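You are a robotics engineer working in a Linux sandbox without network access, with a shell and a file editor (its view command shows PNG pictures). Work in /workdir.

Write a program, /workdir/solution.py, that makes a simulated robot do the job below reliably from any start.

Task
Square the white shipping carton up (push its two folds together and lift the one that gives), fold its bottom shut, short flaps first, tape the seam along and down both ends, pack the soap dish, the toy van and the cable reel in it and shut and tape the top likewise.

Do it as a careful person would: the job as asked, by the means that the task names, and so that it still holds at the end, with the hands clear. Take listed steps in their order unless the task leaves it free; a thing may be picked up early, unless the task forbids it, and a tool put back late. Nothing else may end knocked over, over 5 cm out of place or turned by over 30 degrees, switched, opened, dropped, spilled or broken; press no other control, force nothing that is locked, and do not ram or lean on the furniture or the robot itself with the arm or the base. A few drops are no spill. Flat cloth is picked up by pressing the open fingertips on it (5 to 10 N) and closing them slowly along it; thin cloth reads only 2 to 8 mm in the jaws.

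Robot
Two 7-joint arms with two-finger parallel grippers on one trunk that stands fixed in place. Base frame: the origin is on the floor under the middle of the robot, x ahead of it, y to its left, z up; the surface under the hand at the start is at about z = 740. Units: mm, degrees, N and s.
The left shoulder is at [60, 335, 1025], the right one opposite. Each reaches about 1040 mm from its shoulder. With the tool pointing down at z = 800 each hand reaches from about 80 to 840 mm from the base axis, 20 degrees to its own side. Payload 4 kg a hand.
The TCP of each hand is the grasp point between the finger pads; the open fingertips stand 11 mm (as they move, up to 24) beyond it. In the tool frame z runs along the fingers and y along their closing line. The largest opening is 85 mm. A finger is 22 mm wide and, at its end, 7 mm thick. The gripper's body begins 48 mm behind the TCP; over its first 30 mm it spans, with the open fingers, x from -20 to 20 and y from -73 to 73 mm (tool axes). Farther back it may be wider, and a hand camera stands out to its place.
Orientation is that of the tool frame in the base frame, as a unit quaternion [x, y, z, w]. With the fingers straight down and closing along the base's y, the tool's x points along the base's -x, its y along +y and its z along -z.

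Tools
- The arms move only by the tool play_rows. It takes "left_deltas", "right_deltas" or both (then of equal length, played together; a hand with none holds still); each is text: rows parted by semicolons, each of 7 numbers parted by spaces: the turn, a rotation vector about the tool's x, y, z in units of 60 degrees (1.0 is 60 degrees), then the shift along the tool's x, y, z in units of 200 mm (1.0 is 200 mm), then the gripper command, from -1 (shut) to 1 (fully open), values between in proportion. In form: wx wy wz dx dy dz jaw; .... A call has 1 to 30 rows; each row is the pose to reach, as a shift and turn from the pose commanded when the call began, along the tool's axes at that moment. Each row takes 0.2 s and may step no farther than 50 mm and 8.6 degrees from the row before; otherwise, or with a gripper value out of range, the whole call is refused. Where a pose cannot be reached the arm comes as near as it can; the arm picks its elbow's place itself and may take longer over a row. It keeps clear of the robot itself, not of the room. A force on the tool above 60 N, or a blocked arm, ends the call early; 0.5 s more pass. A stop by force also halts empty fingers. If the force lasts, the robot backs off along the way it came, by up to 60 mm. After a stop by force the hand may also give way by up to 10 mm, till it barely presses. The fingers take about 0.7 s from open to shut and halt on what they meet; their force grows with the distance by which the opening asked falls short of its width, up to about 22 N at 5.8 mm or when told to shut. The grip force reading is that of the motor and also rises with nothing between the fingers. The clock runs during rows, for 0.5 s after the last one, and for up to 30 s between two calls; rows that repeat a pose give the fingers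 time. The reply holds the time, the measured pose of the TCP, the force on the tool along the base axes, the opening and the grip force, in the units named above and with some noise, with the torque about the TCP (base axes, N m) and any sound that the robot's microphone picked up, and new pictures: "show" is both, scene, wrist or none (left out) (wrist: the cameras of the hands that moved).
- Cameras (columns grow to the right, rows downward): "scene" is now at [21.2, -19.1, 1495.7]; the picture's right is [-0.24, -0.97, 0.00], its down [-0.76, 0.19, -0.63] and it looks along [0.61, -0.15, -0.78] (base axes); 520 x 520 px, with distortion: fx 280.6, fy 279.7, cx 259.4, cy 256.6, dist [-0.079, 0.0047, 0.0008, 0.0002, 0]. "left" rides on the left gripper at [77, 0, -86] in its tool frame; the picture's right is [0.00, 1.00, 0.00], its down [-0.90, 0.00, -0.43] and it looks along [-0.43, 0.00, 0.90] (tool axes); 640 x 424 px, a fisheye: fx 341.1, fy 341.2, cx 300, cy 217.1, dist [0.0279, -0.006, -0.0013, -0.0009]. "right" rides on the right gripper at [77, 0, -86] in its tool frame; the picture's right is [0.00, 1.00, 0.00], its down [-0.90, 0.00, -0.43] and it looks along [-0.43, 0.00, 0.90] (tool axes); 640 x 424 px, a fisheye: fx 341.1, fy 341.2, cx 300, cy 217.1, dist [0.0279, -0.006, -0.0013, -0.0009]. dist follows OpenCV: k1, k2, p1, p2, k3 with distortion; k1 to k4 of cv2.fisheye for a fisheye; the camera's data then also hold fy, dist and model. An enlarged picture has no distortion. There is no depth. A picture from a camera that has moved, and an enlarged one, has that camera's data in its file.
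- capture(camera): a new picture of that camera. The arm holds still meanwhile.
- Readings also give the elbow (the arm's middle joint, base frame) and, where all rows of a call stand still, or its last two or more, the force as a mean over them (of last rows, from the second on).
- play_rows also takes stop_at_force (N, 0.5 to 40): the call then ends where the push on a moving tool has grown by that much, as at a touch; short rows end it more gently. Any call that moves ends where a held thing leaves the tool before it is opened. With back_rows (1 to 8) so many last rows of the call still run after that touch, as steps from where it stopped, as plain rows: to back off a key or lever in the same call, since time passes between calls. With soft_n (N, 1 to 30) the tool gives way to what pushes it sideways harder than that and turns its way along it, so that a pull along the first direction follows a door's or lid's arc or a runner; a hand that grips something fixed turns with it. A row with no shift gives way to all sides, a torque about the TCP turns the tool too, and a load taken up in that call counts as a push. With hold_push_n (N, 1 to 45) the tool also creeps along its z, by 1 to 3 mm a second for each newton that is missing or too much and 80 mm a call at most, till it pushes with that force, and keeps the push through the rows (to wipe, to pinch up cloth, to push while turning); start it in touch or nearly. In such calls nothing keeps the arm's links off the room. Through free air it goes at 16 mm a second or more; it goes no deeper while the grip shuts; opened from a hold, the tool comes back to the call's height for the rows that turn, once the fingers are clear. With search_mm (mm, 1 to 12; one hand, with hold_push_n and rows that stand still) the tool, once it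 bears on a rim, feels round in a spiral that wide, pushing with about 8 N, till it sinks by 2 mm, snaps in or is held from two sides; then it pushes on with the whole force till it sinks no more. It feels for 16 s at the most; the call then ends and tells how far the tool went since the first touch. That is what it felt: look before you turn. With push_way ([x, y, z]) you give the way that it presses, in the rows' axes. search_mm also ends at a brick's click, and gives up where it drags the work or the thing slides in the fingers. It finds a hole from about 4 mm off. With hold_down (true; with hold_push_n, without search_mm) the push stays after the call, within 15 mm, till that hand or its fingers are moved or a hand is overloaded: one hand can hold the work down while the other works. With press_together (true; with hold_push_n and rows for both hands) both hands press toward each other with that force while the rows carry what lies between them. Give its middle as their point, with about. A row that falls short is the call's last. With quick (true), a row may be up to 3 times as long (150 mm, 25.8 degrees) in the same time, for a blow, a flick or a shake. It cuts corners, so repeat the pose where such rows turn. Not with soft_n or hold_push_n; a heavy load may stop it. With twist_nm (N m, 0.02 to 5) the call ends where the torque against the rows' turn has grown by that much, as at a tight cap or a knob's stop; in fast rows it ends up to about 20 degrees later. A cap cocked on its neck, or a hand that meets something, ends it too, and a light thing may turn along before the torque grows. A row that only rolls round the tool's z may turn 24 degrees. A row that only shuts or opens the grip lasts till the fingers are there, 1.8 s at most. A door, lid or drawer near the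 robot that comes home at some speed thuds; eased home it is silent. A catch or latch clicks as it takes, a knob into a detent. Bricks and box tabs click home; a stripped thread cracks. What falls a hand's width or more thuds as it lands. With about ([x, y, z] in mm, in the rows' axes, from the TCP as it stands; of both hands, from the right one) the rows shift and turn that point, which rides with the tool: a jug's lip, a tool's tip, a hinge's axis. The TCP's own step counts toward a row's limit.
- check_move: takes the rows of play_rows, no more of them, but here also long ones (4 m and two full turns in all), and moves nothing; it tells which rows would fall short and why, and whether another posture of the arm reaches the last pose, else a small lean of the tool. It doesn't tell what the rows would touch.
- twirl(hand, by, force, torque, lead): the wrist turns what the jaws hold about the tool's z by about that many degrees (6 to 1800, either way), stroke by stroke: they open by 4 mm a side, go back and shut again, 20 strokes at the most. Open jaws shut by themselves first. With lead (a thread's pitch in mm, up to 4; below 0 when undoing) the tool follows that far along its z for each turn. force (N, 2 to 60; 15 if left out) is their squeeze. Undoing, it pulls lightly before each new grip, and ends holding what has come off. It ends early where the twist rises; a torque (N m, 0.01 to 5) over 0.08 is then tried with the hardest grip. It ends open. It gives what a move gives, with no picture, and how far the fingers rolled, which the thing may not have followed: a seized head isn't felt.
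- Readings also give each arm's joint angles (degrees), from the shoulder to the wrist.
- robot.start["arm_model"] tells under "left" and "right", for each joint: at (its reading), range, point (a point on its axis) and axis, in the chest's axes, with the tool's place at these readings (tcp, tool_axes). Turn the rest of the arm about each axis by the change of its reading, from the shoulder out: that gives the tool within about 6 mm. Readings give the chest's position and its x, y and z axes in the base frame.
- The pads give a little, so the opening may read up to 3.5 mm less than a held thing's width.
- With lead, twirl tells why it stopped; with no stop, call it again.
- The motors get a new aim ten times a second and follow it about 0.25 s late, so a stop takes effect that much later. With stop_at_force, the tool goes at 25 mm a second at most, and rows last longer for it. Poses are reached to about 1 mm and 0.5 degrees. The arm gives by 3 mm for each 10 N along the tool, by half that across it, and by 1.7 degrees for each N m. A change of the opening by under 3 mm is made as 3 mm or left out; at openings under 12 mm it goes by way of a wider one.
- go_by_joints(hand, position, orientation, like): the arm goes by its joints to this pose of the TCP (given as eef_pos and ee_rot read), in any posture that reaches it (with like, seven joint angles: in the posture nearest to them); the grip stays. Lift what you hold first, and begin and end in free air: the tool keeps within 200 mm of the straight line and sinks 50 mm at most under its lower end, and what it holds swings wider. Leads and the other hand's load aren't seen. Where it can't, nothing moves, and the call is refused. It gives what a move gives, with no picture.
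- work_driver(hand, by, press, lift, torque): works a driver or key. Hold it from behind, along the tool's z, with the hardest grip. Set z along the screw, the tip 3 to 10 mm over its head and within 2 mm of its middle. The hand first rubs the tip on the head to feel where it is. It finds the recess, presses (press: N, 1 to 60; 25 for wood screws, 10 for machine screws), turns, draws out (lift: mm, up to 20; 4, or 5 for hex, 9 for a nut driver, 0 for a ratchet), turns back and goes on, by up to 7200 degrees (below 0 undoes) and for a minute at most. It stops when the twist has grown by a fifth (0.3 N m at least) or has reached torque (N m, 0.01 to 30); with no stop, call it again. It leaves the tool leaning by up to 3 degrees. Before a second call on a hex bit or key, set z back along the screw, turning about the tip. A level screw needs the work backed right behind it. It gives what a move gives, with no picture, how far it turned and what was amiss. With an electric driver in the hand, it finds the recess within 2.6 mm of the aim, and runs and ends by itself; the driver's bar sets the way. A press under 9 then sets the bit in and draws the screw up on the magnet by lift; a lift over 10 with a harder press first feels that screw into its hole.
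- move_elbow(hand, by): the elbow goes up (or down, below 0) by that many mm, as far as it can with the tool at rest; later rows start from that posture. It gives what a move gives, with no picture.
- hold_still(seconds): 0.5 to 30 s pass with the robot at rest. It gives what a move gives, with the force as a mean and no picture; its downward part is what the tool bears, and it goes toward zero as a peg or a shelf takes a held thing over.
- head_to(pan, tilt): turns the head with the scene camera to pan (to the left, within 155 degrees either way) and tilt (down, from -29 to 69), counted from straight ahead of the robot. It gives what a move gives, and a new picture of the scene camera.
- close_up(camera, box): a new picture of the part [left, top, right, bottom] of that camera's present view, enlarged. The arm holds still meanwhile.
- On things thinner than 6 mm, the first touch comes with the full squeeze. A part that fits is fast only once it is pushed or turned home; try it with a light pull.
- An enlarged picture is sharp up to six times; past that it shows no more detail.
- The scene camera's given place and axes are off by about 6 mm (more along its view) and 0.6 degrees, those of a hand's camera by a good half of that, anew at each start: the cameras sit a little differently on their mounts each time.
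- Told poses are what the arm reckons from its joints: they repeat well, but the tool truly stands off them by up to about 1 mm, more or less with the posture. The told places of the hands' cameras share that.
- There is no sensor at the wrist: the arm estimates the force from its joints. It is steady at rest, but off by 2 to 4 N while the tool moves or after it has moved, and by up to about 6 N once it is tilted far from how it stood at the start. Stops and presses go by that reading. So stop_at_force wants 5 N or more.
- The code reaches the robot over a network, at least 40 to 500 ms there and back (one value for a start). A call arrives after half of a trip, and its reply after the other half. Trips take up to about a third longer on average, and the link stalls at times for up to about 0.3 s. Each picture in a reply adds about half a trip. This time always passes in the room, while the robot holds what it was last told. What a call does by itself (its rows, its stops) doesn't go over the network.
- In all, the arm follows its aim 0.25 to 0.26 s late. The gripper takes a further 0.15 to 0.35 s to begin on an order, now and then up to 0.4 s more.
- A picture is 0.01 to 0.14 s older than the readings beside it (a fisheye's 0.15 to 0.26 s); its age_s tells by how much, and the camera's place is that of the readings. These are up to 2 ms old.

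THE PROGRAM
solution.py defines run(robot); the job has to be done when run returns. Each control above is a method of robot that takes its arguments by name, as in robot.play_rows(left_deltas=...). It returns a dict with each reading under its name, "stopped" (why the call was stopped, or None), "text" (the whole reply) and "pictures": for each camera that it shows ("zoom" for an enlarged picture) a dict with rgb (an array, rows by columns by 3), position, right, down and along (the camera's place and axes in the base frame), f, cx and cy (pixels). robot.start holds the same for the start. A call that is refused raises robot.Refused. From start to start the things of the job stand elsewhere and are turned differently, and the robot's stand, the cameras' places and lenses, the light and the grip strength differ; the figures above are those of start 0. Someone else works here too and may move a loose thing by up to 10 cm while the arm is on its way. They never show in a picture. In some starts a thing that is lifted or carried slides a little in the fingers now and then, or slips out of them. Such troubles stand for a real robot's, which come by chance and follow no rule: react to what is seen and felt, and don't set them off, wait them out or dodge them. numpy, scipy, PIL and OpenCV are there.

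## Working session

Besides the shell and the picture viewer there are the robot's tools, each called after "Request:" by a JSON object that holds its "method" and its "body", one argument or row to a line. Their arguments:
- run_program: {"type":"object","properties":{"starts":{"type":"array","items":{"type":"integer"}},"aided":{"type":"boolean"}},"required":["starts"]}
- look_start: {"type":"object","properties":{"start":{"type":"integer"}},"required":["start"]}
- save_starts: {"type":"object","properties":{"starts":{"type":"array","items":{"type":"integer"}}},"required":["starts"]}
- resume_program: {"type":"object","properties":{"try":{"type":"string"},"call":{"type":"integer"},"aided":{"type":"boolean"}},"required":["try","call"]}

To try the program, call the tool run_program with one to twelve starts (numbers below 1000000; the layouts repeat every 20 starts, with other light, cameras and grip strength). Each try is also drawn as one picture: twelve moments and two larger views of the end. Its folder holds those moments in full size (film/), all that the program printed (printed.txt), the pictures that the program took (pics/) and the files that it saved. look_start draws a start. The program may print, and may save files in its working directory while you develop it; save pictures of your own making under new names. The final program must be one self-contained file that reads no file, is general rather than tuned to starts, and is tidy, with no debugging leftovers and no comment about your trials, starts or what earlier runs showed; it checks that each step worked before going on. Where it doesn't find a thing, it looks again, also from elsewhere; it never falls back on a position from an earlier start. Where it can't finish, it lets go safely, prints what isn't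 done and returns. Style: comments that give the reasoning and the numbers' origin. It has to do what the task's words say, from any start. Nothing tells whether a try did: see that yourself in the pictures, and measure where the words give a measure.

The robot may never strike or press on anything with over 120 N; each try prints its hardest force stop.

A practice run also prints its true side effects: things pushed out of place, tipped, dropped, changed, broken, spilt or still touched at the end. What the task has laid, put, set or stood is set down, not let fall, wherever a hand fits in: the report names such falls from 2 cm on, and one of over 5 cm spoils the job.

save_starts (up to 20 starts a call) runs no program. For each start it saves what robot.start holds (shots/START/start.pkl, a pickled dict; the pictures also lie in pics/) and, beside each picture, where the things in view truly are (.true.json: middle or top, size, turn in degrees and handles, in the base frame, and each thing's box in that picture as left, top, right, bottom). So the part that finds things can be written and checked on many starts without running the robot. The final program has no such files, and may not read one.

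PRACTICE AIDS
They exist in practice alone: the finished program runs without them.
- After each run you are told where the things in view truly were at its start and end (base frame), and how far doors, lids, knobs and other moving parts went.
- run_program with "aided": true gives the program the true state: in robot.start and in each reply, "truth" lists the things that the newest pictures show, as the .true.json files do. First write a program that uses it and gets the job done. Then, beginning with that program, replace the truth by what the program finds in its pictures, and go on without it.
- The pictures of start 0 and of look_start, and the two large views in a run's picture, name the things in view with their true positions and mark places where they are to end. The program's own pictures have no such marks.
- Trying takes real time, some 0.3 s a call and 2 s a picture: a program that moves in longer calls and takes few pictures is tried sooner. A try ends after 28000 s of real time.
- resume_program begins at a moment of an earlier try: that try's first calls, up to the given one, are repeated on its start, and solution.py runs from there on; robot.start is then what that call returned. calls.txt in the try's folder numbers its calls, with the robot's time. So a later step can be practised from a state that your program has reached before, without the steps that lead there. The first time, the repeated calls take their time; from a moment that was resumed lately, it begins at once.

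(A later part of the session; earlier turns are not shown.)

Request:
{"method": "run_program", "body": {
  "starts": [0,2,6,12,13,17],
  "aided": true
}}

```text
start 0: the program ran to its end; ended at 349 s after 164 calls; force stops 0; side effects: none; picture: runs/039_start0/film.png
truly, at the start (base frame, mm): soap dish middle [538.0, -370.0, 760.0], turned -170.0 degrees; white shipping carton inside top [429.0, 131.0, 813.0], turned -89.0 degrees; toy van middle [523.0, -286.0, 767.0], turned -170.0 degrees; cable reel middle [510.0, -212.0, 764.0], turned -170.0 degrees; white shipping carton left wall middle [473.0, 162.0, 748.0], turned to 2.0 degrees (shut 90.0, open 0.0); white shipping carton left bottom flap middle [390.0, 160.0, 748.0], turned to 0.0 degrees (shut 90.0, open 0.0); white shipping carton front bottom flap middle [387.0, 130.0, 742.0], turned to 0.0 degrees (shut 90.0, open 0.0); white shipping carton left top flap middle [555.0, 164.0, 748.0], turned to 0.0 degrees (shut 90.0, open 0.0); white shipping carton front top flap middle [560.0, 134.0, 742.0], turned to 0.0 degrees (shut 90.0, open 0.0); white shipping carton back wall middle [476.0, -8.0, 751.0], turned to 178.0 degrees (shut 90.0, open 0.0); white shipping carton back bottom flap middle [390.0, -10.0, 751.0], turned to 0.0 degrees (shut 90.0, open 0.0); white shipping carton back top flap middle [563.0, -6.0, 751.0], turned to 0.0 degrees (shut 90.0, open 0.0); blue tape gun middle [515.0, 356.0, 769.0], turned 11.0 degrees; picking board middle [523.0, -286.0, 744.0], turned -170.0 degrees
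truly, at the end (base frame, mm): white shipping carton middle [527.0, 109.0, 792.0], turned -90.0 degrees; soap dish middle [538.0, -370.0, 760.0], turned -170.0 degrees; white shipping carton inside top [455.0, 109.0, 748.0], turned -90.0 degrees; toy van middle [523.0, -286.0, 767.0], turned -170.0 degrees; cable reel middle [510.0, -212.0, 764.0], turned -170.0 degrees; white shipping carton back top flap middle [384.0, 103.0, 879.0], turned to 1.5 degrees (shut 90.0, open 0.0); white shipping carton front top flap middle [526.0, 109.0, 879.0], turned to 1.1 degrees (shut 90.0, open 0.0); white shipping carton right top flap middle [455.0, 4.0, 875.0], turned to 0.0 degrees (shut 90.0, open 0.0); white shipping carton left top flap middle [455.0, 208.0, 875.0], turned to -0.0 degrees (shut 90.0, open 0.0); white shipping carton back wall middle [383.0, 103.0, 792.0], turned to 92.7 degrees (shut 90.0, open 0.0); white shipping carton right wall middle [455.0, 4.0, 792.0], turned to 87.3 degrees (shut 90.0, open 0.0); white shipping carton left wall middle [455.0, 208.0, 792.0], turned to 87.3 degrees (shut 90.0, open 0.0); white shipping carton back bottom flap middle [419.0, 103.0, 742.0], turned to 90.3 degrees (shut 90.0, open 0.0); white shipping carton front bottom flap middle [491.0, 109.0, 742.0], turned to 90.3 degrees (shut 90.0, open 0.0); white shipping carton right bottom flap middle [453.0, 40.0, 746.0], turned to 90.0 degrees (shut 90.0, open 0.0); white shipping carton left bottom flap middle [457.0, 172.0, 746.0], turned to 90.0 degrees (shut 90.0, open 0.0)
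truly, parts that move: white shipping carton left wall turns from 90 (shut) to 0 (open) degrees: 2 at the start, 2 to 135 on the way, 87.3 at the end; white shipping carton left bottom flap turns from 90 (shut) to 0 (open) degrees: 0 at the start, 0 to 146.9 on the way, 90 at the end; white shipping carton front bottom flap turns from 90 (shut) to 0 (open) degrees: 0 at the start, 0 to 90.3 on the way, 90.3 at the end; white shipping carton left top flap turns from 90 (shut) to 0 (open) degrees: 0 at the start, 0 to 0 on the way, -0 at the end; white shipping carton front top flap turns from 90 (shut) to 0 (open) degrees: 0 at the start, 0 to 1.9 on the way, 1.1 at the end; white shipping carton back wall turns from 90 (shut) to 0 (open) degrees: 178 at the start, 45 to 178 on the way, 92.7 at the end; white shipping carton back bottom flap turns from 90 (shut) to 0 (open) degrees: 0 at the start, 0 to 90.4 on the way, 90.3 at the end; white shipping carton back top flap turns from 90 (shut) to 0 (open) degrees: 0 at the start, -0.2 to 1.5 on the way, 1.5 at the end
FAIL 10 spread the top flaps Trouble right hand out of reach, approached as far as the arm can: row 18 (row 18: joint 6 at its end (1 is at the shoulder); short by 8.0 mm and 5.0 degrees)

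start 2: the program ran to its end; ended at 219 s after 87 calls; force stops 0; side effects: order gun is still touched; picture: runs/039_start2/film.png
truly, at the start (base frame, mm): soap dish middle [599.0, -202.0, 760.0], turned -105.0 degrees; white shipping carton inside top [307.0, 175.0, 813.0], turned -80.0 degrees; toy van middle [517.0, -181.0, 767.0], turned -105.0 degrees; cable reel middle [445.0, -162.0, 764.0], turned -105.0 degrees; white shipping carton left top flap middle [427.0, 227.0, 748.0], turned to 0.0 degrees (shut 90.0, open 0.0); white shipping carton front top flap middle [436.0, 198.0, 742.0], turned to 0.0 degrees (shut 90.0, open 0.0); carton leaflet middle [696.0, 157.0, 873.0], turned -90.0 degrees; white shipping carton left wall middle [346.0, 212.0, 748.0], turned to 2.0 degrees (shut 90.0, open 0.0); white shipping carton back top flap middle [460.0, 60.0, 751.0], turned to 0.0 degrees (shut 90.0, open 0.0); picking board middle [517.0, -181.0, 744.0], turned -105.0 degrees; white shipping carton back wall middle [375.0, 45.0, 751.0], turned to 178.0 degrees (shut 90.0, open 0.0); white shipping carton left bottom flap middle [265.0, 198.0, 748.0], turned to 0.0 degrees (shut 90.0, open 0.0); white shipping carton front bottom flap middle [266.0, 168.0, 742.0], turned to 0.0 degrees (shut 90.0, open 0.0); white shipping carton right wall middle [380.0, 15.0, 744.0], turned to 2.0 degrees (shut 90.0, open 0.0); white shipping carton right bottom flap middle [299.0, 1.0, 744.0], turned to -0.0 degrees (shut 90.0, open 0.0); white shipping carton back bottom flap middle [290.0, 30.0, 751.0], turned to 0.0 degrees (shut 90.0, open 0.0)
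truly, at the end (base frame, mm): white shipping carton middle [360.0, 120.0, 861.0], turned -137.0 degrees; soap dish middle [599.0, -202.0, 760.0], turned -105.0 degrees; white shipping carton inside top [409.0, 67.0, 906.0], turned -137.0 degrees; toy van middle [517.0, -181.0, 767.0], turned -105.0 degrees; cable reel middle [445.0, -162.0, 764.0], turned -105.0 degrees; blue tape gun middle [201.0, -97.0, 1153.0], turned 111.0 degrees; white shipping carton right bottom flap middle [359.0, 19.0, 907.0], turned to 92.1 degrees (shut 90.0, open 0.0); white shipping carton back bottom flap middle [434.0, 31.0, 934.0], turned to 52.3 degrees (shut 90.0, open 0.0); white shipping carton right wall middle [332.0, -4.0, 861.0], turned to 87.3 degrees (shut 90.0, open 0.0); white shipping carton front bottom flap middle [379.0, 99.0, 934.0], turned to 52.1 degrees (shut 90.0, open 0.0); picking board middle [517.0, -181.0, 744.0], turned -105.0 degrees; white shipping carton back wall middle [453.0, 10.0, 861.0], turned to 92.7 degrees (shut 90.0, open 0.0); white shipping carton left bottom flap middle [454.0, 111.0, 909.0], turned to 88.6 degrees (shut 90.0, open 0.0); white shipping carton right top flap middle [332.0, -4.0, 779.0], turned to 0.0 degrees (shut 90.0, open 0.0)
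truly, parts that move: white shipping carton left top flap turns from 90 (shut) to 0 (open) degrees: 0 at the start, 0 to 0 on the way, -0 at the end; white shipping carton front top flap turns from 90 (shut) to 0 (open) degrees: 0 at the start, 0 to 1.1 on the way, 1.1 at the end; white shipping carton left wall turns from 90 (shut) to 0 (open) degrees: 2 at the start, 2 to 135 on the way, 87.3 at the end; white shipping carton back top flap turns from 90 (shut) to 0 (open) degrees: 0 at the start, 0 to 1.3 on the way, 0.9 at the end; white shipping carton back wall turns from 90 (shut) to 0 (open) degrees: 178 at the start, 45 to 178 on the way, 92.7 at the end; white shipping carton left bottom flap turns from 90 (shut) to 0 (open) degrees: 0 at the start, 0 to 144.4 on the way, 88.6 at the end; white shipping carton front bottom flap turns from 90 (shut) to 0 (open) degrees: 0 at the start, 0 to 89 on the way, 52.1 at the end; white shipping carton right wall turns from 90 (shut) to 0 (open) degrees: 2 at the start, 2 to 135 on the way, 87.3 at the end
FAIL 7 tape the seam (bottom) Trouble left hand out of reach, approached as far as the arm can: row 7 (row 7: the arm would meet the robot's body; short by 3.0 mm and 1.0 degrees)

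start 6: the program ran to its end; ended at 206 s after 86 calls; force stops 0; side effects: order gun is still touched; picture: runs/039_start6/film.png
truly, at the start (base frame, mm): soap dish middle [435.0, -443.0, 760.0], turned 177.0 degrees; white shipping carton inside top [295.0, 20.0, 813.0], turned -93.0 degrees; toy van middle [440.0, -359.0, 767.0], turned 177.0 degrees; cable reel middle [445.0, -284.0, 764.0], turned 177.0 degrees; white shipping carton left wall middle [341.0, 48.0, 748.0], turned to 2.0 degrees (shut 90.0, open 0.0); white shipping carton left top flap middle [423.0, 43.0, 748.0], turned to 0.0 degrees (shut 90.0, open 0.0); white shipping carton front top flap middle [425.0, 13.0, 742.0], turned to 0.0 degrees (shut 90.0, open 0.0); white shipping carton left bottom flap middle [259.0, 52.0, 748.0], turned to 0.0 degrees (shut 90.0, open 0.0); white shipping carton front bottom flap middle [253.0, 22.0, 742.0], turned to 0.0 degrees (shut 90.0, open 0.0); white shipping carton back wall middle [332.0, -122.0, 751.0], turned to 178.0 degrees (shut 90.0, open 0.0); white shipping carton back top flap middle [418.0, -127.0, 751.0], turned to 0.0 degrees (shut 90.0, open 0.0); picking board middle [440.0, -359.0, 744.0], turned 177.0 degrees; white shipping carton right wall middle [330.0, -152.0, 744.0], turned to 2.0 degrees (shut 90.0, open 0.0); white shipping carton back bottom flap middle [246.0, -117.0, 751.0], turned to 0.0 degrees (shut 90.0, open 0.0); white shipping carton right top flap middle [413.0, -156.0, 744.0], turned to -0.0 degrees (shut 90.0, open 0.0); white shipping carton right bottom flap middle [248.0, -148.0, 744.0], turned to -0.0 degrees (shut 90.0, open 0.0)
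truly, at the end (base frame, mm): white shipping carton middle [360.0, 117.0, 861.0], turned -137.0 degrees; soap dish middle [437.0, -448.0, 760.0], turned 177.0 degrees; white shipping carton inside top [409.0, 64.0, 906.0], turned -137.0 degrees; toy van middle [441.0, -363.0, 767.0], turned 177.0 degrees; cable reel middle [445.0, -288.0, 764.0], turned 177.0 degrees; blue tape gun middle [206.0, -101.0, 1151.0], turned 109.0 degrees; white shipping carton right bottom flap middle [360.0, 17.0, 908.0], turned to 90.6 degrees (shut 90.0, open 0.0); picking board middle [442.0, -363.0, 744.0], turned 177.0 degrees; white shipping carton back bottom flap middle [437.0, 30.0, 935.0], turned to 50.9 degrees (shut 90.0, open 0.0); white shipping carton right wall middle [334.0, -7.0, 861.0], turned to 88.4 degrees (shut 90.0, open 0.0); white shipping carton front bottom flap middle [379.0, 96.0, 934.0], turned to 51.7 degrees (shut 90.0, open 0.0); white shipping carton back wall middle [456.0, 9.0, 861.0], turned to 91.6 degrees (shut 90.0, open 0.0); white shipping carton left bottom flap middle [456.0, 109.0, 909.0], turned to 88.0 degrees (shut 90.0, open 0.0); white shipping carton right top flap middle [334.0, -7.0, 779.0], turned to 0.0 degrees (shut 90.0, open 0.0)
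truly, parts that move: white shipping carton left wall turns from 90 (shut) to 0 (open) degrees: 2 at the start, 2 to 135 on the way, 88.4 at the end; white shipping carton left top flap turns from 90 (shut) to 0 (open) degrees: 0 at the start, 0 to 0 on the way, -0 at the end; white shipping carton front top flap turns from 90 (shut) to 0 (open) degrees: 0 at the start, 0 to 0.9 on the way, 0.9 at the end; white shipping carton left bottom flap turns from 90 (shut) to 0 (open) degrees: 0 at the start, 0 to 144.4 on the way, 88 at the end; white shipping carton front bottom flap turns from 90 (shut) to 0 (open) degrees: 0 at the start, 0 to 88.4 on the way, 51.7 at the end; white shipping carton back wall turns from 90 (shut) to 0 (open) degrees: 178 at the start, 45 to 178 on the way, 91.6 at the end; white shipping carton back top flap turns from 90 (shut) to 0 (open) degrees: 0 at the start, 0 to 1.4 on the way, 0.8 at the end; white shipping carton right wall turns from 90 (shut) to 0 (open) degrees: 2 at the start, 2 to 135 on the way, 88.4 at the end
FAIL 7 tape the seam (bottom) Trouble left hand out of reach, approached as far as the arm can: row 5 (row 5: the arm would meet the robot's body; short by 4.0 mm and 2.0 degrees)

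start 12: the program ran to its end; ended at 398 s after 202 calls; force stops 0; side effects: none; picture: runs/039_start12/film.png
truly, at the start (base frame, mm): white shipping carton middle [370.0, 267.0, 742.0], turned -97.0 degrees; soap dish middle [433.0, -96.0, 760.0], turned -8.0 degrees; white shipping carton inside top [326.0, 272.0, 813.0], turned -97.0 degrees; toy van middle [420.0, -180.0, 767.0], turned -8.0 degrees; cable reel middle [410.0, -254.0, 764.0], turned -8.0 degrees; blue tape gun middle [417.0, 470.0, 769.0], turned 5.0 degrees; white shipping carton left top flap middle [456.0, 287.0, 748.0], turned to 0.0 degrees (shut 90.0, open 0.0); white shipping carton left wall middle [374.0, 297.0, 748.0], turned to 2.0 degrees (shut 90.0, open 0.0); white shipping carton front top flap middle [456.0, 257.0, 742.0], turned to 0.0 degrees (shut 90.0, open 0.0); picking board middle [420.0, -180.0, 744.0], turned -8.0 degrees; carton leaflet middle [712.0, 254.0, 873.0], turned -91.0 degrees; white shipping carton left bottom flap middle [292.0, 307.0, 748.0], turned to 0.0 degrees (shut 90.0, open 0.0); white shipping carton back top flap middle [439.0, 118.0, 751.0], turned to 0.0 degrees (shut 90.0, open 0.0); white shipping carton front bottom flap middle [284.0, 277.0, 742.0], turned to 0.0 degrees (shut 90.0, open 0.0); white shipping carton right wall middle [350.0, 98.0, 744.0], turned to 2.0 degrees (shut 90.0, open 0.0); white shipping carton back wall middle [353.0, 128.0, 751.0], turned to 178.0 degrees (shut 90.0, open 0.0)
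truly, at the end (base frame, mm): white shipping carton middle [471.0, 115.0, 868.0], turned -90.0 degrees; soap dish middle [433.0, -96.0, 760.0], turned -8.0 degrees; white shipping carton inside top [440.0, 115.0, 789.0], turned -90.0 degrees; toy van middle [420.0, -180.0, 767.0], turned -8.0 degrees; cable reel middle [410.0, -254.0, 764.0], turned -8.0 degrees; white shipping carton front top flap middle [419.0, 114.0, 937.0], turned to 0.9 degrees (shut 90.0, open 0.0); white shipping carton left top flap middle [364.0, 216.0, 891.0], turned to -0.0 degrees (shut 90.0, open 0.0); white shipping carton right top flap middle [364.0, 12.0, 892.0], turned to 0.0 degrees (shut 90.0, open 0.0); white shipping carton back top flap middle [305.0, 114.0, 852.0], turned to 1.3 degrees (shut 90.0, open 0.0); white shipping carton left wall middle [413.0, 216.0, 825.0], turned to 89.9 degrees (shut 90.0, open 0.0); white shipping carton right wall middle [413.0, 13.0, 825.0], turned to 89.9 degrees (shut 90.0, open 0.0); white shipping carton front bottom flap middle [491.0, 115.0, 793.0], turned to 52.4 degrees (shut 90.0, open 0.0); white shipping carton back wall middle [355.0, 114.0, 783.0], turned to 90.1 degrees (shut 90.0, open 0.0); white shipping carton left bottom flap middle [442.0, 181.0, 786.0], turned to 87.0 degrees (shut 90.0, open 0.0); white shipping carton right bottom flap middle [441.0, 48.0, 787.0], turned to 88.7 degrees (shut 90.0, open 0.0); white shipping carton back bottom flap middle [421.0, 114.0, 742.0], turned to 53.6 degrees (shut 90.0, open 0.0)
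truly, parts that move: white shipping carton left top flap turns from 90 (shut) to 0 (open) degrees: 0 at the start, 0 to 0 on the way, -0 at the end; white shipping carton left wall turns from 90 (shut) to 0 (open) degrees: 2 at the start, 2 to 135 on the way, 89.9 at the end; white shipping carton front top flap turns from 90 (shut) to 0 (open) degrees: 0 at the start, 0 to 1.7 on the way, 0.9 at the end; white shipping carton left bottom flap turns from 90 (shut) to 0 (open) degrees: 0 at the start, 0 to 146.2 on the way, 87 at the end; white shipping carton back top flap turns from 90 (shut) to 0 (open) degrees: 0 at the start, 0 to 1.3 on the way, 1.3 at the end; white shipping carton front bottom flap turns from 90 (shut) to 0 (open) degrees: 0 at the start, 0 to 90.3 on the way, 52.4 at the end; white shipping carton right wall turns from 90 (shut) to 0 (open) degrees: 2 at the start, 2 to 135 on the way, 89.9 at the end; white shipping carton back wall turns from 90 (shut) to 0 (open) degrees: 178 at the start, 45 to 178 on the way, 90.1 at the end
FAIL 10 spread the top flaps Trouble right hand out of reach, approached as far as the arm can: row 18 (row 18: joint 6 at its end (1 is at the shoulder); short by 11.0 mm and 6.0 degrees)

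start 13: the program ran to its end; ended at 196 s after 84 calls; force stops 0; side effects: order gun is still touched; picture: runs/039_start13/film.png
truly, at the start (base frame, mm): soap dish middle [497.0, -267.0, 760.0], turned 39.0 degrees; white shipping carton inside top [395.0, 110.0, 813.0], turned -90.0 degrees; toy van middle [550.0, -333.0, 767.0], turned 39.0 degrees; cable reel middle [597.0, -392.0, 764.0], turned 39.0 degrees; picking board middle [550.0, -333.0, 744.0], turned 39.0 degrees; white shipping carton right wall middle [440.0, -60.0, 744.0], turned to 2.0 degrees (shut 90.0, open 0.0); white shipping carton right top flap middle [522.0, -60.0, 744.0], turned to -0.0 degrees (shut 90.0, open 0.0); white shipping carton back wall middle [440.0, -30.0, 751.0], turned to 178.0 degrees (shut 90.0, open 0.0); white shipping carton back top flap middle [526.0, -30.0, 751.0], turned to 0.0 degrees (shut 90.0, open 0.0); white shipping carton left wall middle [440.0, 140.0, 748.0], turned to 2.0 degrees (shut 90.0, open 0.0); white shipping carton right bottom flap middle [358.0, -60.0, 744.0], turned to -0.0 degrees (shut 90.0, open 0.0); white shipping carton left top flap middle [522.0, 140.0, 748.0], turned to 0.0 degrees (shut 90.0, open 0.0); white shipping carton left bottom flap middle [358.0, 140.0, 748.0], turned to 0.0 degrees (shut 90.0, open 0.0); white shipping carton back bottom flap middle [354.0, -30.0, 751.0], turned to 0.0 degrees (shut 90.0, open 0.0); white shipping carton front top flap middle [526.0, 110.0, 742.0], turned to 0.0 degrees (shut 90.0, open 0.0); white shipping carton front bottom flap middle [354.0, 110.0, 742.0], turned to 0.0 degrees (shut 90.0, open 0.0)
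truly, at the end (base frame, mm): white shipping carton middle [359.0, 118.0, 861.0], turned -136.0 degrees; soap dish middle [497.0, -267.0, 760.0], turned 39.0 degrees; white shipping carton inside top [409.0, 67.0, 906.0], turned -136.0 degrees; toy van middle [550.0, -333.0, 767.0], turned 39.0 degrees; cable reel middle [597.0, -392.0, 764.0], turned 39.0 degrees; blue tape gun middle [207.0, -95.0, 1145.0], turned 103.0 degrees; white shipping carton right bottom flap middle [360.0, 17.0, 909.0], turned to 89.4 degrees (shut 90.0, open 0.0); white shipping carton back bottom flap middle [434.0, 30.0, 934.0], turned to 51.3 degrees (shut 90.0, open 0.0); white shipping carton right wall middle [333.0, -6.0, 861.0], turned to 87.2 degrees (shut 90.0, open 0.0); white shipping carton front bottom flap middle [379.0, 98.0, 934.0], turned to 52.6 degrees (shut 90.0, open 0.0); picking board middle [550.0, -333.0, 744.0], turned 39.0 degrees; white shipping carton back wall middle [454.0, 10.0, 861.0], turned to 92.8 degrees (shut 90.0, open 0.0); white shipping carton left bottom flap middle [453.0, 111.0, 908.0], turned to 89.7 degrees (shut 90.0, open 0.0); white shipping carton right top flap middle [333.0, -6.0, 779.0], turned to 0.0 degrees (shut 90.0, open 0.0)
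truly, parts that move: white shipping carton right wall turns from 90 (shut) to 0 (open) degrees: 2 at the start, 2 to 135 on the way, 87.2 at the end; white shipping carton right top flap turns from 90 (shut) to 0 (open) degrees: -0 at the start, -0 to -0 on the way, 0 at the end; white shipping carton back wall turns from 90 (shut) to 0 (open) degrees: 178 at the start, 45 to 178 on the way, 92.8 at the end; white shipping carton back top flap turns from 90 (shut) to 0 (open) degrees: 0 at the start, 0 to 1.6 on the way, 0.9 at the end; white shipping carton left wall turns from 90 (shut) to 0 (open) degrees: 2 at the start, 2 to 135 on the way, 87.2 at the end; white shipping carton right bottom flap turns from 90 (shut) to 0 (open) degrees: -0 at the start, -0 to 148.1 on the way, 89.4 at the end; white shipping carton left top flap turns from 90 (shut) to 0 (open) degrees: 0 at the start, 0 to 0 on the way, -0 at the end; white shipping carton left bottom flap turns from 90 (shut) to 0 (open) degrees: 0 at the start, 0 to 148.7 on the way, 89.7 at the end
FAIL 7 tape the seam (bottom) Trouble left hand out of reach, approached as far as the arm can: row 23 (row 23: the arm would meet the robot's body; short by 6.0 mm and 2.0 degrees)

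start 17: the program ran to its end; ended at 368 s after 198 calls; force stops 0; side effects: none; picture: runs/039_start17/film.png
truly, at the start (base frame, mm): white shipping carton middle [360.0, 245.0, 742.0], turned -90.0 degrees; soap dish middle [473.0, -66.0, 760.0], turned 6.0 degrees; white shipping carton inside top [315.0, 245.0, 813.0], turned -90.0 degrees; toy van middle [482.0, -151.0, 767.0], turned 6.0 degrees; cable reel middle [490.0, -226.0, 764.0], turned 6.0 degrees; blue tape gun middle [451.0, 530.0, 769.0], turned -8.0 degrees; white shipping carton left top flap middle [442.0, 275.0, 748.0], turned to 0.0 degrees (shut 90.0, open 0.0); picking board middle [482.0, -151.0, 744.0], turned 6.0 degrees; white shipping carton front top flap middle [446.0, 245.0, 742.0], turned to 0.0 degrees (shut 90.0, open 0.0); white shipping carton left wall middle [360.0, 275.0, 748.0], turned to 2.0 degrees (shut 90.0, open 0.0); white shipping carton back top flap middle [446.0, 105.0, 751.0], turned to 0.0 degrees (shut 90.0, open 0.0); white shipping carton right wall middle [360.0, 75.0, 744.0], turned to 2.0 degrees (shut 90.0, open 0.0); white shipping carton back wall middle [360.0, 105.0, 751.0], turned to 178.0 degrees (shut 90.0, open 0.0); carton leaflet middle [708.0, 77.0, 873.0], turned -92.0 degrees; white shipping carton left bottom flap middle [278.0, 275.0, 748.0], turned to 0.0 degrees (shut 90.0, open 0.0); white shipping carton right bottom flap middle [277.0, 75.0, 744.0], turned to -0.0 degrees (shut 90.0, open 0.0)
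truly, at the end (base frame, mm): white shipping carton middle [470.0, 134.0, 868.0], turned -90.0 degrees; soap dish middle [473.0, -66.0, 760.0], turned 6.0 degrees; white shipping carton inside top [439.0, 134.0, 789.0], turned -90.0 degrees; toy van middle [482.0, -151.0, 767.0], turned 6.0 degrees; cable reel middle [490.0, -226.0, 764.0], turned 6.0 degrees; white shipping carton front top flap middle [419.0, 134.0, 937.0], turned to 1.2 degrees (shut 90.0, open 0.0); white shipping carton left top flap middle [363.0, 236.0, 891.0], turned to -0.0 degrees (shut 90.0, open 0.0); white shipping carton right top flap middle [364.0, 32.0, 892.0], turned to 0.0 degrees (shut 90.0, open 0.0); white shipping carton back top flap middle [304.0, 133.0, 852.0], turned to 1.1 degrees (shut 90.0, open 0.0); white shipping carton left wall middle [412.0, 236.0, 825.0], turned to 89.8 degrees (shut 90.0, open 0.0); white shipping carton right wall middle [413.0, 32.0, 825.0], turned to 89.8 degrees (shut 90.0, open 0.0); white shipping carton front bottom flap middle [490.0, 134.0, 793.0], turned to 52.4 degrees (shut 90.0, open 0.0); white shipping carton left bottom flap middle [441.0, 200.0, 786.0], turned to 87.0 degrees (shut 90.0, open 0.0); white shipping carton back wall middle [355.0, 134.0, 783.0], turned to 90.2 degrees (shut 90.0, open 0.0); white shipping carton right bottom flap middle [441.0, 68.0, 787.0], turned to 89.5 degrees (shut 90.0, open 0.0); carton leaflet middle [708.0, 77.0, 873.0], turned -92.0 degrees
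truly, parts that move: white shipping carton left top flap turns from 90 (shut) to 0 (open) degrees: 0 at the start, 0 to 0 on the way, -0 at the end; white shipping carton front top flap turns from 90 (shut) to 0 (open) degrees: 0 at the start, 0 to 1.5 on the way, 1.2 at the end; white shipping carton left wall turns from 90 (shut) to 0 (open) degrees: 2 at the start, 2 to 135 on the way, 89.8 at the end; white shipping carton back top flap turns from 90 (shut) to 0 (open) degrees: 0 at the start, 0 to 1.5 on the way, 1.1 at the end; white shipping carton right wall turns from 90 (shut) to 0 (open) degrees: 2 at the start, 2 to 135 on the way, 89.8 at the end; white shipping carton back wall turns from 90 (shut) to 0 (open) degrees: 178 at the start, 45 to 178 on the way, 90.2 at the end; white shipping carton left bottom flap turns from 90 (shut) to 0 (open) degrees: 0 at the start, 0 to 145.3 on the way, 87 at the end; white shipping carton right bottom flap turns from 90 (shut) to 0 (open) degrees: -0 at the start, -0 to 152.7 on the way, 89.5 at the end
FAIL 10 spread the top flaps Trouble right hand out of reach, approached as far as the arm can: row 17 (row 17: joint 6 at its end (1 is at the shoulder); short by 4.0 mm and 2.0 degrees)
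```

```bash
cd /workdir; grep -h -E "^-- done|FAIL" runs/039_start0/log.txt runs/039_start12/log.txt | cut -c1-120; sed -n '/== 7/,/== 8/p' runs/039_start0/log.txt | cut -c1-175
```

```text
-- done 0 call 7 t10 err[-0 11 1]
-- done 1 call 29 t68 lw=89 err[-0 13 0]
-- done 2 call 37 t81 lw=88 
-- done 3 call 47 t102 lw=90 err[-0 1 -1]
-- done 4 call 55 t128 lbf=89 lw=89 rbf=91 err[-0 -0 -1]
-- done 5 call 63 t145 lbf=89 lw=87 rbf=91 err[1 0 -1]
-- done 6 call 74 t171 bbf=51 fbf=52 lbf=89 lw=87 rbf=91 
-- done 7 call 137 t291 bbf=90 fbf=90 lbf=90 lw=87 rbf=91 err[4 5 -0]
-- done 8 call 148 t312 bbf=90 fbf=90 lbf=90 lw=87 rbf=91 err[-3 1 0]
-- done 9 call 162 t344 bbf=90 fbf=90 lbf=90 lw=87 rbf=90 
FAIL 10 spread the top flaps Trouble right hand out of reach, approached as far as the arm can: row 18 (row 18: joint 6 
-- done 0 call 7 t10 err[-1 8 -0]
-- done 1 call 30 t71 lw=92 
-- done 2 call 38 t87 lw=88 
-- done 3 call 48 t109 lw=89 err[-1 -0 -1]
-- done 4 call 56 t136 lbf=88 lw=89 rbf=91 err[-1 -1 -1]
-- done 5 call 64 t153 lbf=88 lw=87 rbf=91 err[-2 0 -1]
-- done 6 call 75 t180 bbf=52 fbf=52 lbf=89 lw=87 rbf=91 
-- done 7 call 176 t342 bbf=53 fbf=53 lbf=89 lw=87 rbf=91 err[-3 -3 -1]
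-- done 8 call 186 t360 bbf=53 fbf=53 lbf=89 lw=87 rbf=91 err[0 1 0]
-- done 9 call 200 t393 fbf=52 lbf=87 lw=90 rbf=89 err[15 0 0]
FAIL 10 spread the top flaps Trouble right hand out of reach, approached as far as the arm can: row 18 (row 18: joint 6 
== 7 tape the seam (bottom)
75 t174 travel | R p[401 -331 1100] e[0.8 -1.0 0.1] F[0.3 -0.6 0.0] M[0.1 0.1 0.0] w0 q[-21 5 -22 92 2 84 -1]
77 t182 travel | L p[480 343 962] e[-0.3 -0.4 -0.1] F[0.0 -1.2 -1.2] M[0.1 0.0 0.1] w85 q[-39 31 -57 97 28 68 144]
  LOC 13 tape gun 1 guess [517 368 12] seen [514.8 354.8 10.8] 0.96 true [515.0 356.0 11.0] err [-0.2 -1.2 -0.2]
80 t185 fetch | L p[478 330 817] e[-0.3 -0.8 -0.1] F[-0.2 -0.2 0.6] M[0.0 -0.0 0.2] w55 q[-30 42 -45 109 41 47 131]
81 t188 fetch | L p[478 330 772] e[-0.2 -0.6 -0.4] F[-0.4 -1.1 0.2] M[0.2 -0.1 0.2] w55 q[-27 47 -40 110 46 41 127]
82 t190 grip | L p[478 330 772] e[-0.3 -0.3 -0.4] F[-1.2 0.4 0.2] M[0.1 -0.2 0.3] w22 q[-27 47 -40 110 46 41 127]
84 t193 fetch | L p[478 330 922] e[-0.3 -0.5 0.3] F[0.9 -1.3 -2.4] M[0.1 0.3 -0.1] w22 q[-36 34 -55 101 30 62 140]
85 t201 travel | L p[230 -116 1035] e[-1.4 0.6 -0.1] F[0.6 1.0 -3.1] M[-0.1 0.0 -0.0] w22 q[-58 -14 -145 122 74 37 -92]
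86 t204 travel | R p[469 105 1055] e[-1.2 -0.3 -0.7] F[-0.3 -0.8 0.4] M[0.0 0.0 -0.1] w85 q[36 46 -34 41 24 98 -15]
  LOC 14 carton 1 guess [420 60 42] seen [418.7 69.6 43.9] 0.84 true [414.5 64.6 44.0] err [4.2 5.0 -0.1]
89 t208 hold_down | R p[467 117 931] e[-0.4 0.2 9.9] F[-1.2 -1.0 15.4] M[-0.3 0.0 0.1] w62 q[34 49 -33 59 25 77 -18]
90 t210 lay_strip | L p[261 -88 1034] e[-1.5 -0.2 0.5] F[0.8 0.0 -4.0] M[-0.1 0.1 -0.2] w22 q[-61 -12 -144 126 80 36 -96]
   TEXT 91 heard: rip
91 t211 roll | L p[273 -76 1039] e[-5.4 -3.4 1.8] F[-3.6 -5.5 -3.2] M[-0.8 0.7 -0.1] w23 q[-61 -9 -142 128 84 33 -97]
   TEXT 92 heard: rip
92 t212 roll | L p[273 -75 1059] e[-4.8 -2.1 0.5] F[-4.2 -2.8 -3.8] M[-0.6 0.8 -0.2] w23 q[-60 -6 -142 126 77 36 -89]
   TEXT 93 heard: rip
93 t214 roll | L p[273 -74 1080] e[-4.7 -1.8 1.1] F[-2.7 -4.1 -3.6] M[-0.5 0.9 -0.1] w23 q[-59 -3 -142 123 73 39 -83]
94 t216 lay_strip | L p[284 -66 1104] e[-1.3 -0.3 0.6] F[0.1 -0.9 -3.6] M[0.1 0.0 -0.0] w22 q[-58 -0 -141 121 70 43 -75]
   TEXT 95 heard: rip
95 t218 roll | L p[282 -68 1094] e[-2.5 -0.8 2.9] F[0.6 0.0 5.6] M[0.5 0.0 -0.0] w22 q[-57 -2 -141 122 71 42 -78]
   TEXT 96 heard: rip
96 t219 roll | L p[297 -54 1095] e[-1.8 -0.9 3.2] F[0.2 -0.2 3.8] M[0.2 -0.5 -0.1] w22 q[-58 -0 -139 124 74 41 -77]
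   TEXT 97 heard: rip
97 t221 roll | L p[311 -40 1095] e[-2.1 -0.5 3.1] F[0.4 -0.6 3.6] M[0.2 -0.5 -0.2] w22 q[-58 2 -137 125 76 40 -77]
   TEXT 98 heard: rip
98 t222 roll | L p[325 -26 1095] e[-1.9 -0.9 3.1] F[0.2 -0.8 3.1] M[0.2 -0.4 -0.1] w22 q[-59 4 -135 127 78 39 -76]
   TEXT 99 stopped in row 3 (right hand): the held thing left the tool; the commanded pose is now the measured one
100 t227 lay_strip | R p[462 -77 994] e[-0.1 -0.7 0.2] F[0.5 0.3 1.2] M[-0.1 0.1 0.0] w60 q[8 30 -39 84 19 73 -4]
101 t229 roll | L p[364 10 1111] e[-1.6 -1.1 4.0] F[0.1 0.6 -4.5] M[-0.1 -0.1 -0.1] w22 q[-60 17 -129 127 75 34 -67]
102 t230 roll | L p[364 10 1110] e[-1.1 -0.6 3.9] F[0.8 0.1 -3.9] M[0.0 0.0 -0.1] w22 q[-60 17 -129 127 76 34 -67]
103 t231 roll | L p[363 10 1110] e[-1.8 -0.7 4.4] F[0.1 0.6 -3.1] M[0.0 -0.0 -0.1] w22 q[-61 17 -129 127 76 34 -68]
104 t232 roll | L p[363 10 1110] e[-1.4 -0.6 5.2] F[-0.1 0.5 -1.7] M[0.1 -0.1 -0.1] w22 q[-61 17 -129 127 76 34 -68]
   TEXT 105 heard: rip
105 t235 roll | L p[409 54 1120] e[-1.1 -0.8 3.3] F[1.0 -1.3 -2.8] M[0.2 0.0 -0.1] w22 q[-59 33 -121 124 68 33 -53]
106 t238 roll | L p[455 98 1124] e[-1.0 -1.3 6.0] F[-0.4 0.4 -2.3] M[-0.0 -0.1 -0.0] w22 q[-57 49 -117 118 61 39 -40]
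107 t238 roll | L p[455 97 1123] e[-1.6 -1.9 6.1] F[0.9 0.0 -2.2] M[0.1 0.0 -0.1] w22 q[-57 49 -117 118 62 38 -40]
108 t239 roll | L p[456 98 1122] e[-0.8 -1.3 6.6] F[0.3 0.0 -1.6] M[0.0 -0.1 -0.0] w22 q[-57 49 -117 118 62 38 -40]
109 t240 roll | L p[456 98 1122] e[-1.4 -1.7 7.5] F[0.4 0.0 -0.8] M[-0.0 -0.1 -0.0] w22 q[-58 49 -117 118 62 38 -40]
   TEXT 110 heard: rip, rip
110 t243 roll | L p[500 140 1116] e[-1.2 -1.6 7.1] F[-1.1 -1.5 -0.8] M[0.1 -0.0 0.2] w22 q[-56 64 -115 110 54 45 -29]
   TEXT 111 heard: rip
111 t246 roll | L p[543 182 1100] e[-1.1 -1.2 9.0] F[-2.2 -1.4 1.3] M[-0.2 0.0 0.3] w22 q[-55 76 -114 101 49 53 -21]
112 t247 lay_strip | R p[368 21 994] e[-0.6 -0.4 0.1] F[1.2 -0.5 1.4] M[0.1 0.2 -0.0] w60 q[24 29 -39 85 19 73 -21]
113 t250 hold_down | R p[368 21 931] e[-0.2 -0.2 10.5] F[-3.4 -3.6 21.1] M[-0.1 0.0 0.1] w62 q[24 33 -38 92 22 63 -24]
   TEXT 114 heard: rip
114 t252 roll | L p[562 200 1097] e[-0.8 -1.1 9.7] F[0.6 -0.9 1.4] M[-0.0 0.1 0.1] w22 q[-54 78 -115 96 48 56 -18]
115 t255 lay_strip | L p[602 237 1062] e[0.7 -1.5 9.3] F[0.2 -1.3 -3.1] M[0.3 -0.1 0.3] w22 q[-53 87 -114 86 44 63 -11]
116 t256 roll | L p[591 227 1068] e[0.0 -1.4 9.7] F[1.1 -0.2 -2.3] M[0.5 -0.1 -0.1] w22 q[-54 86 -114 89 44 61 -13]
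117 t257 roll | L p[589 226 1069] e[-0.2 -1.5 9.3] F[-0.1 -1.5 -2.5] M[0.6 -0.3 0.1] w22 q[-54 86 -114 89 44 60 -13]
118 t258 roll | L p[588 225 1071] e[-0.1 -1.2 10.0] F[0.5 -1.1 -1.9] M[0.6 -0.2 0.1] w22 q[-54 85 -114 90 44 60 -14]
119 t259 roll | L p[588 224 1071] e[0.7 -0.6 9.6] F[1.7 -0.3 -0.7] M[0.7 -0.2 0.0] w22 q[-54 85 -114 90 44 60 -14]
   TEXT 120 heard: rip
120 t260 roll | L p[590 226 1050] e[-0.3 -1.8 9.2] F[-0.9 -1.3 -2.9] M[0.5 -0.2 0.2] w22 q[-54 88 -113 90 46 60 -13]
121 t262 roll | L p[591 227 1027] e[0.2 -1.3 9.0] F[0.3 -1.2 -1.3] M[0.7 -0.1 0.1] w22 q[-54 90 -111 92 47 59 -12]
122 t263 roll | L p[590 226 1029] e[0.4 -1.5 9.4] F[0.3 -1.5 -0.8] M[0.8 -0.0 0.0] w22 q[-54 89 -111 92 47 59 -12]
123 t264 roll | L p[589 225 1030] e[1.2 -0.9 9.5] F[1.8 -0.1 -1.8] M[0.6 -0.1 -0.1] w22 q[-54 89 -111 92 47 58 -12]
124 t264 roll | L p[589 224 1031] e[1.8 -0.7 9.3] F[2.2 0.8 -1.1] M[0.8 -0.3 -0.1] w22 q[-54 89 -111 92 47 58 -12]
125 t266 lay_strip | L p[576 213 1039] e[-0.5 -1.9 8.5] F[-0.5 -0.9 -4.0] M[0.3 -0.1 0.0] w22 q[-55 85 -111 97 50 55 -13]
126 t267 lay_strip | L p[564 201 1048] e[0.6 -1.0 8.4] F[-0.5 -1.1 -2.8] M[0.4 -0.1 -0.0] w22 q[-55 81 -111 101 54 53 -16]
   TEXT 127 heard: snap
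127 t269 lay_strip | L p[550 188 1056] e[0.3 -0.4 8.2] F[1.5 1.4 -3.4] M[0.3 -0.3 -0.1] w22 q[-56 76 -111 106 57 49 -19]
128 t271 lay_strip | L p[573 210 1183] e[-2.0 -2.8 8.7] F[-0.6 -0.8 -4.4] M[0.1 -0.2 0.1] w22 q[-53 66 -120 87 49 64 -13]
   TEXT 129 stopped in row 3 (right hand): the held thing left the tool; the commanded pose is now the measured one
130 t274 lay_strip | R p[368 20 1014] e[-0.2 -0.7 0.1] F[0.1 -0.4 -1.3] M[0.0 0.0 0.0] w60 q[24 28 -40 82 18 76 -20]
131 t277 travel | R p[399 -330 1100] e[-0.7 -0.1 -0.4] F[-0.3 1.1 -0.5] M[-0.2 0.2 0.0] w60 q[-18 4 -19 92 1 83 -1]
132 t282 travel | L p[528 340 917] e[4.8 1.0 8.6] F[-0.6 -0.8 -4.7] M[-0.1 0.1 0.1] w22 q[-40 51 -75 93 52 76 126]
133 t287 put_back | L p[476 331 772] e[9.0 3.1 8.3] F[0.5 -0.6 -1.1] M[-0.0 -0.4 0.1] w22 q[-38 58 -62 112 67 56 110]
134 t289 grip | L p[476 332 772] e[9.0 3.3 8.5] F[0.6 -0.7 0.7] M[0.1 -0.0 0.0] w55 q[-38 58 -62 112 67 56 110]
136 t291 put_back | L p[473 330 893] e[5.8 1.5 8.6] F[0.4 -0.2 -0.6] M[0.0 0.1 -0.1] w55 q[-44 48 -76 106 52 68 120]
-- done 7 call 137 t291 bbf=90 fbf=90 lbf=90 lw=87 rbf=91 err[4 5 -0]
== 8 move it back
```

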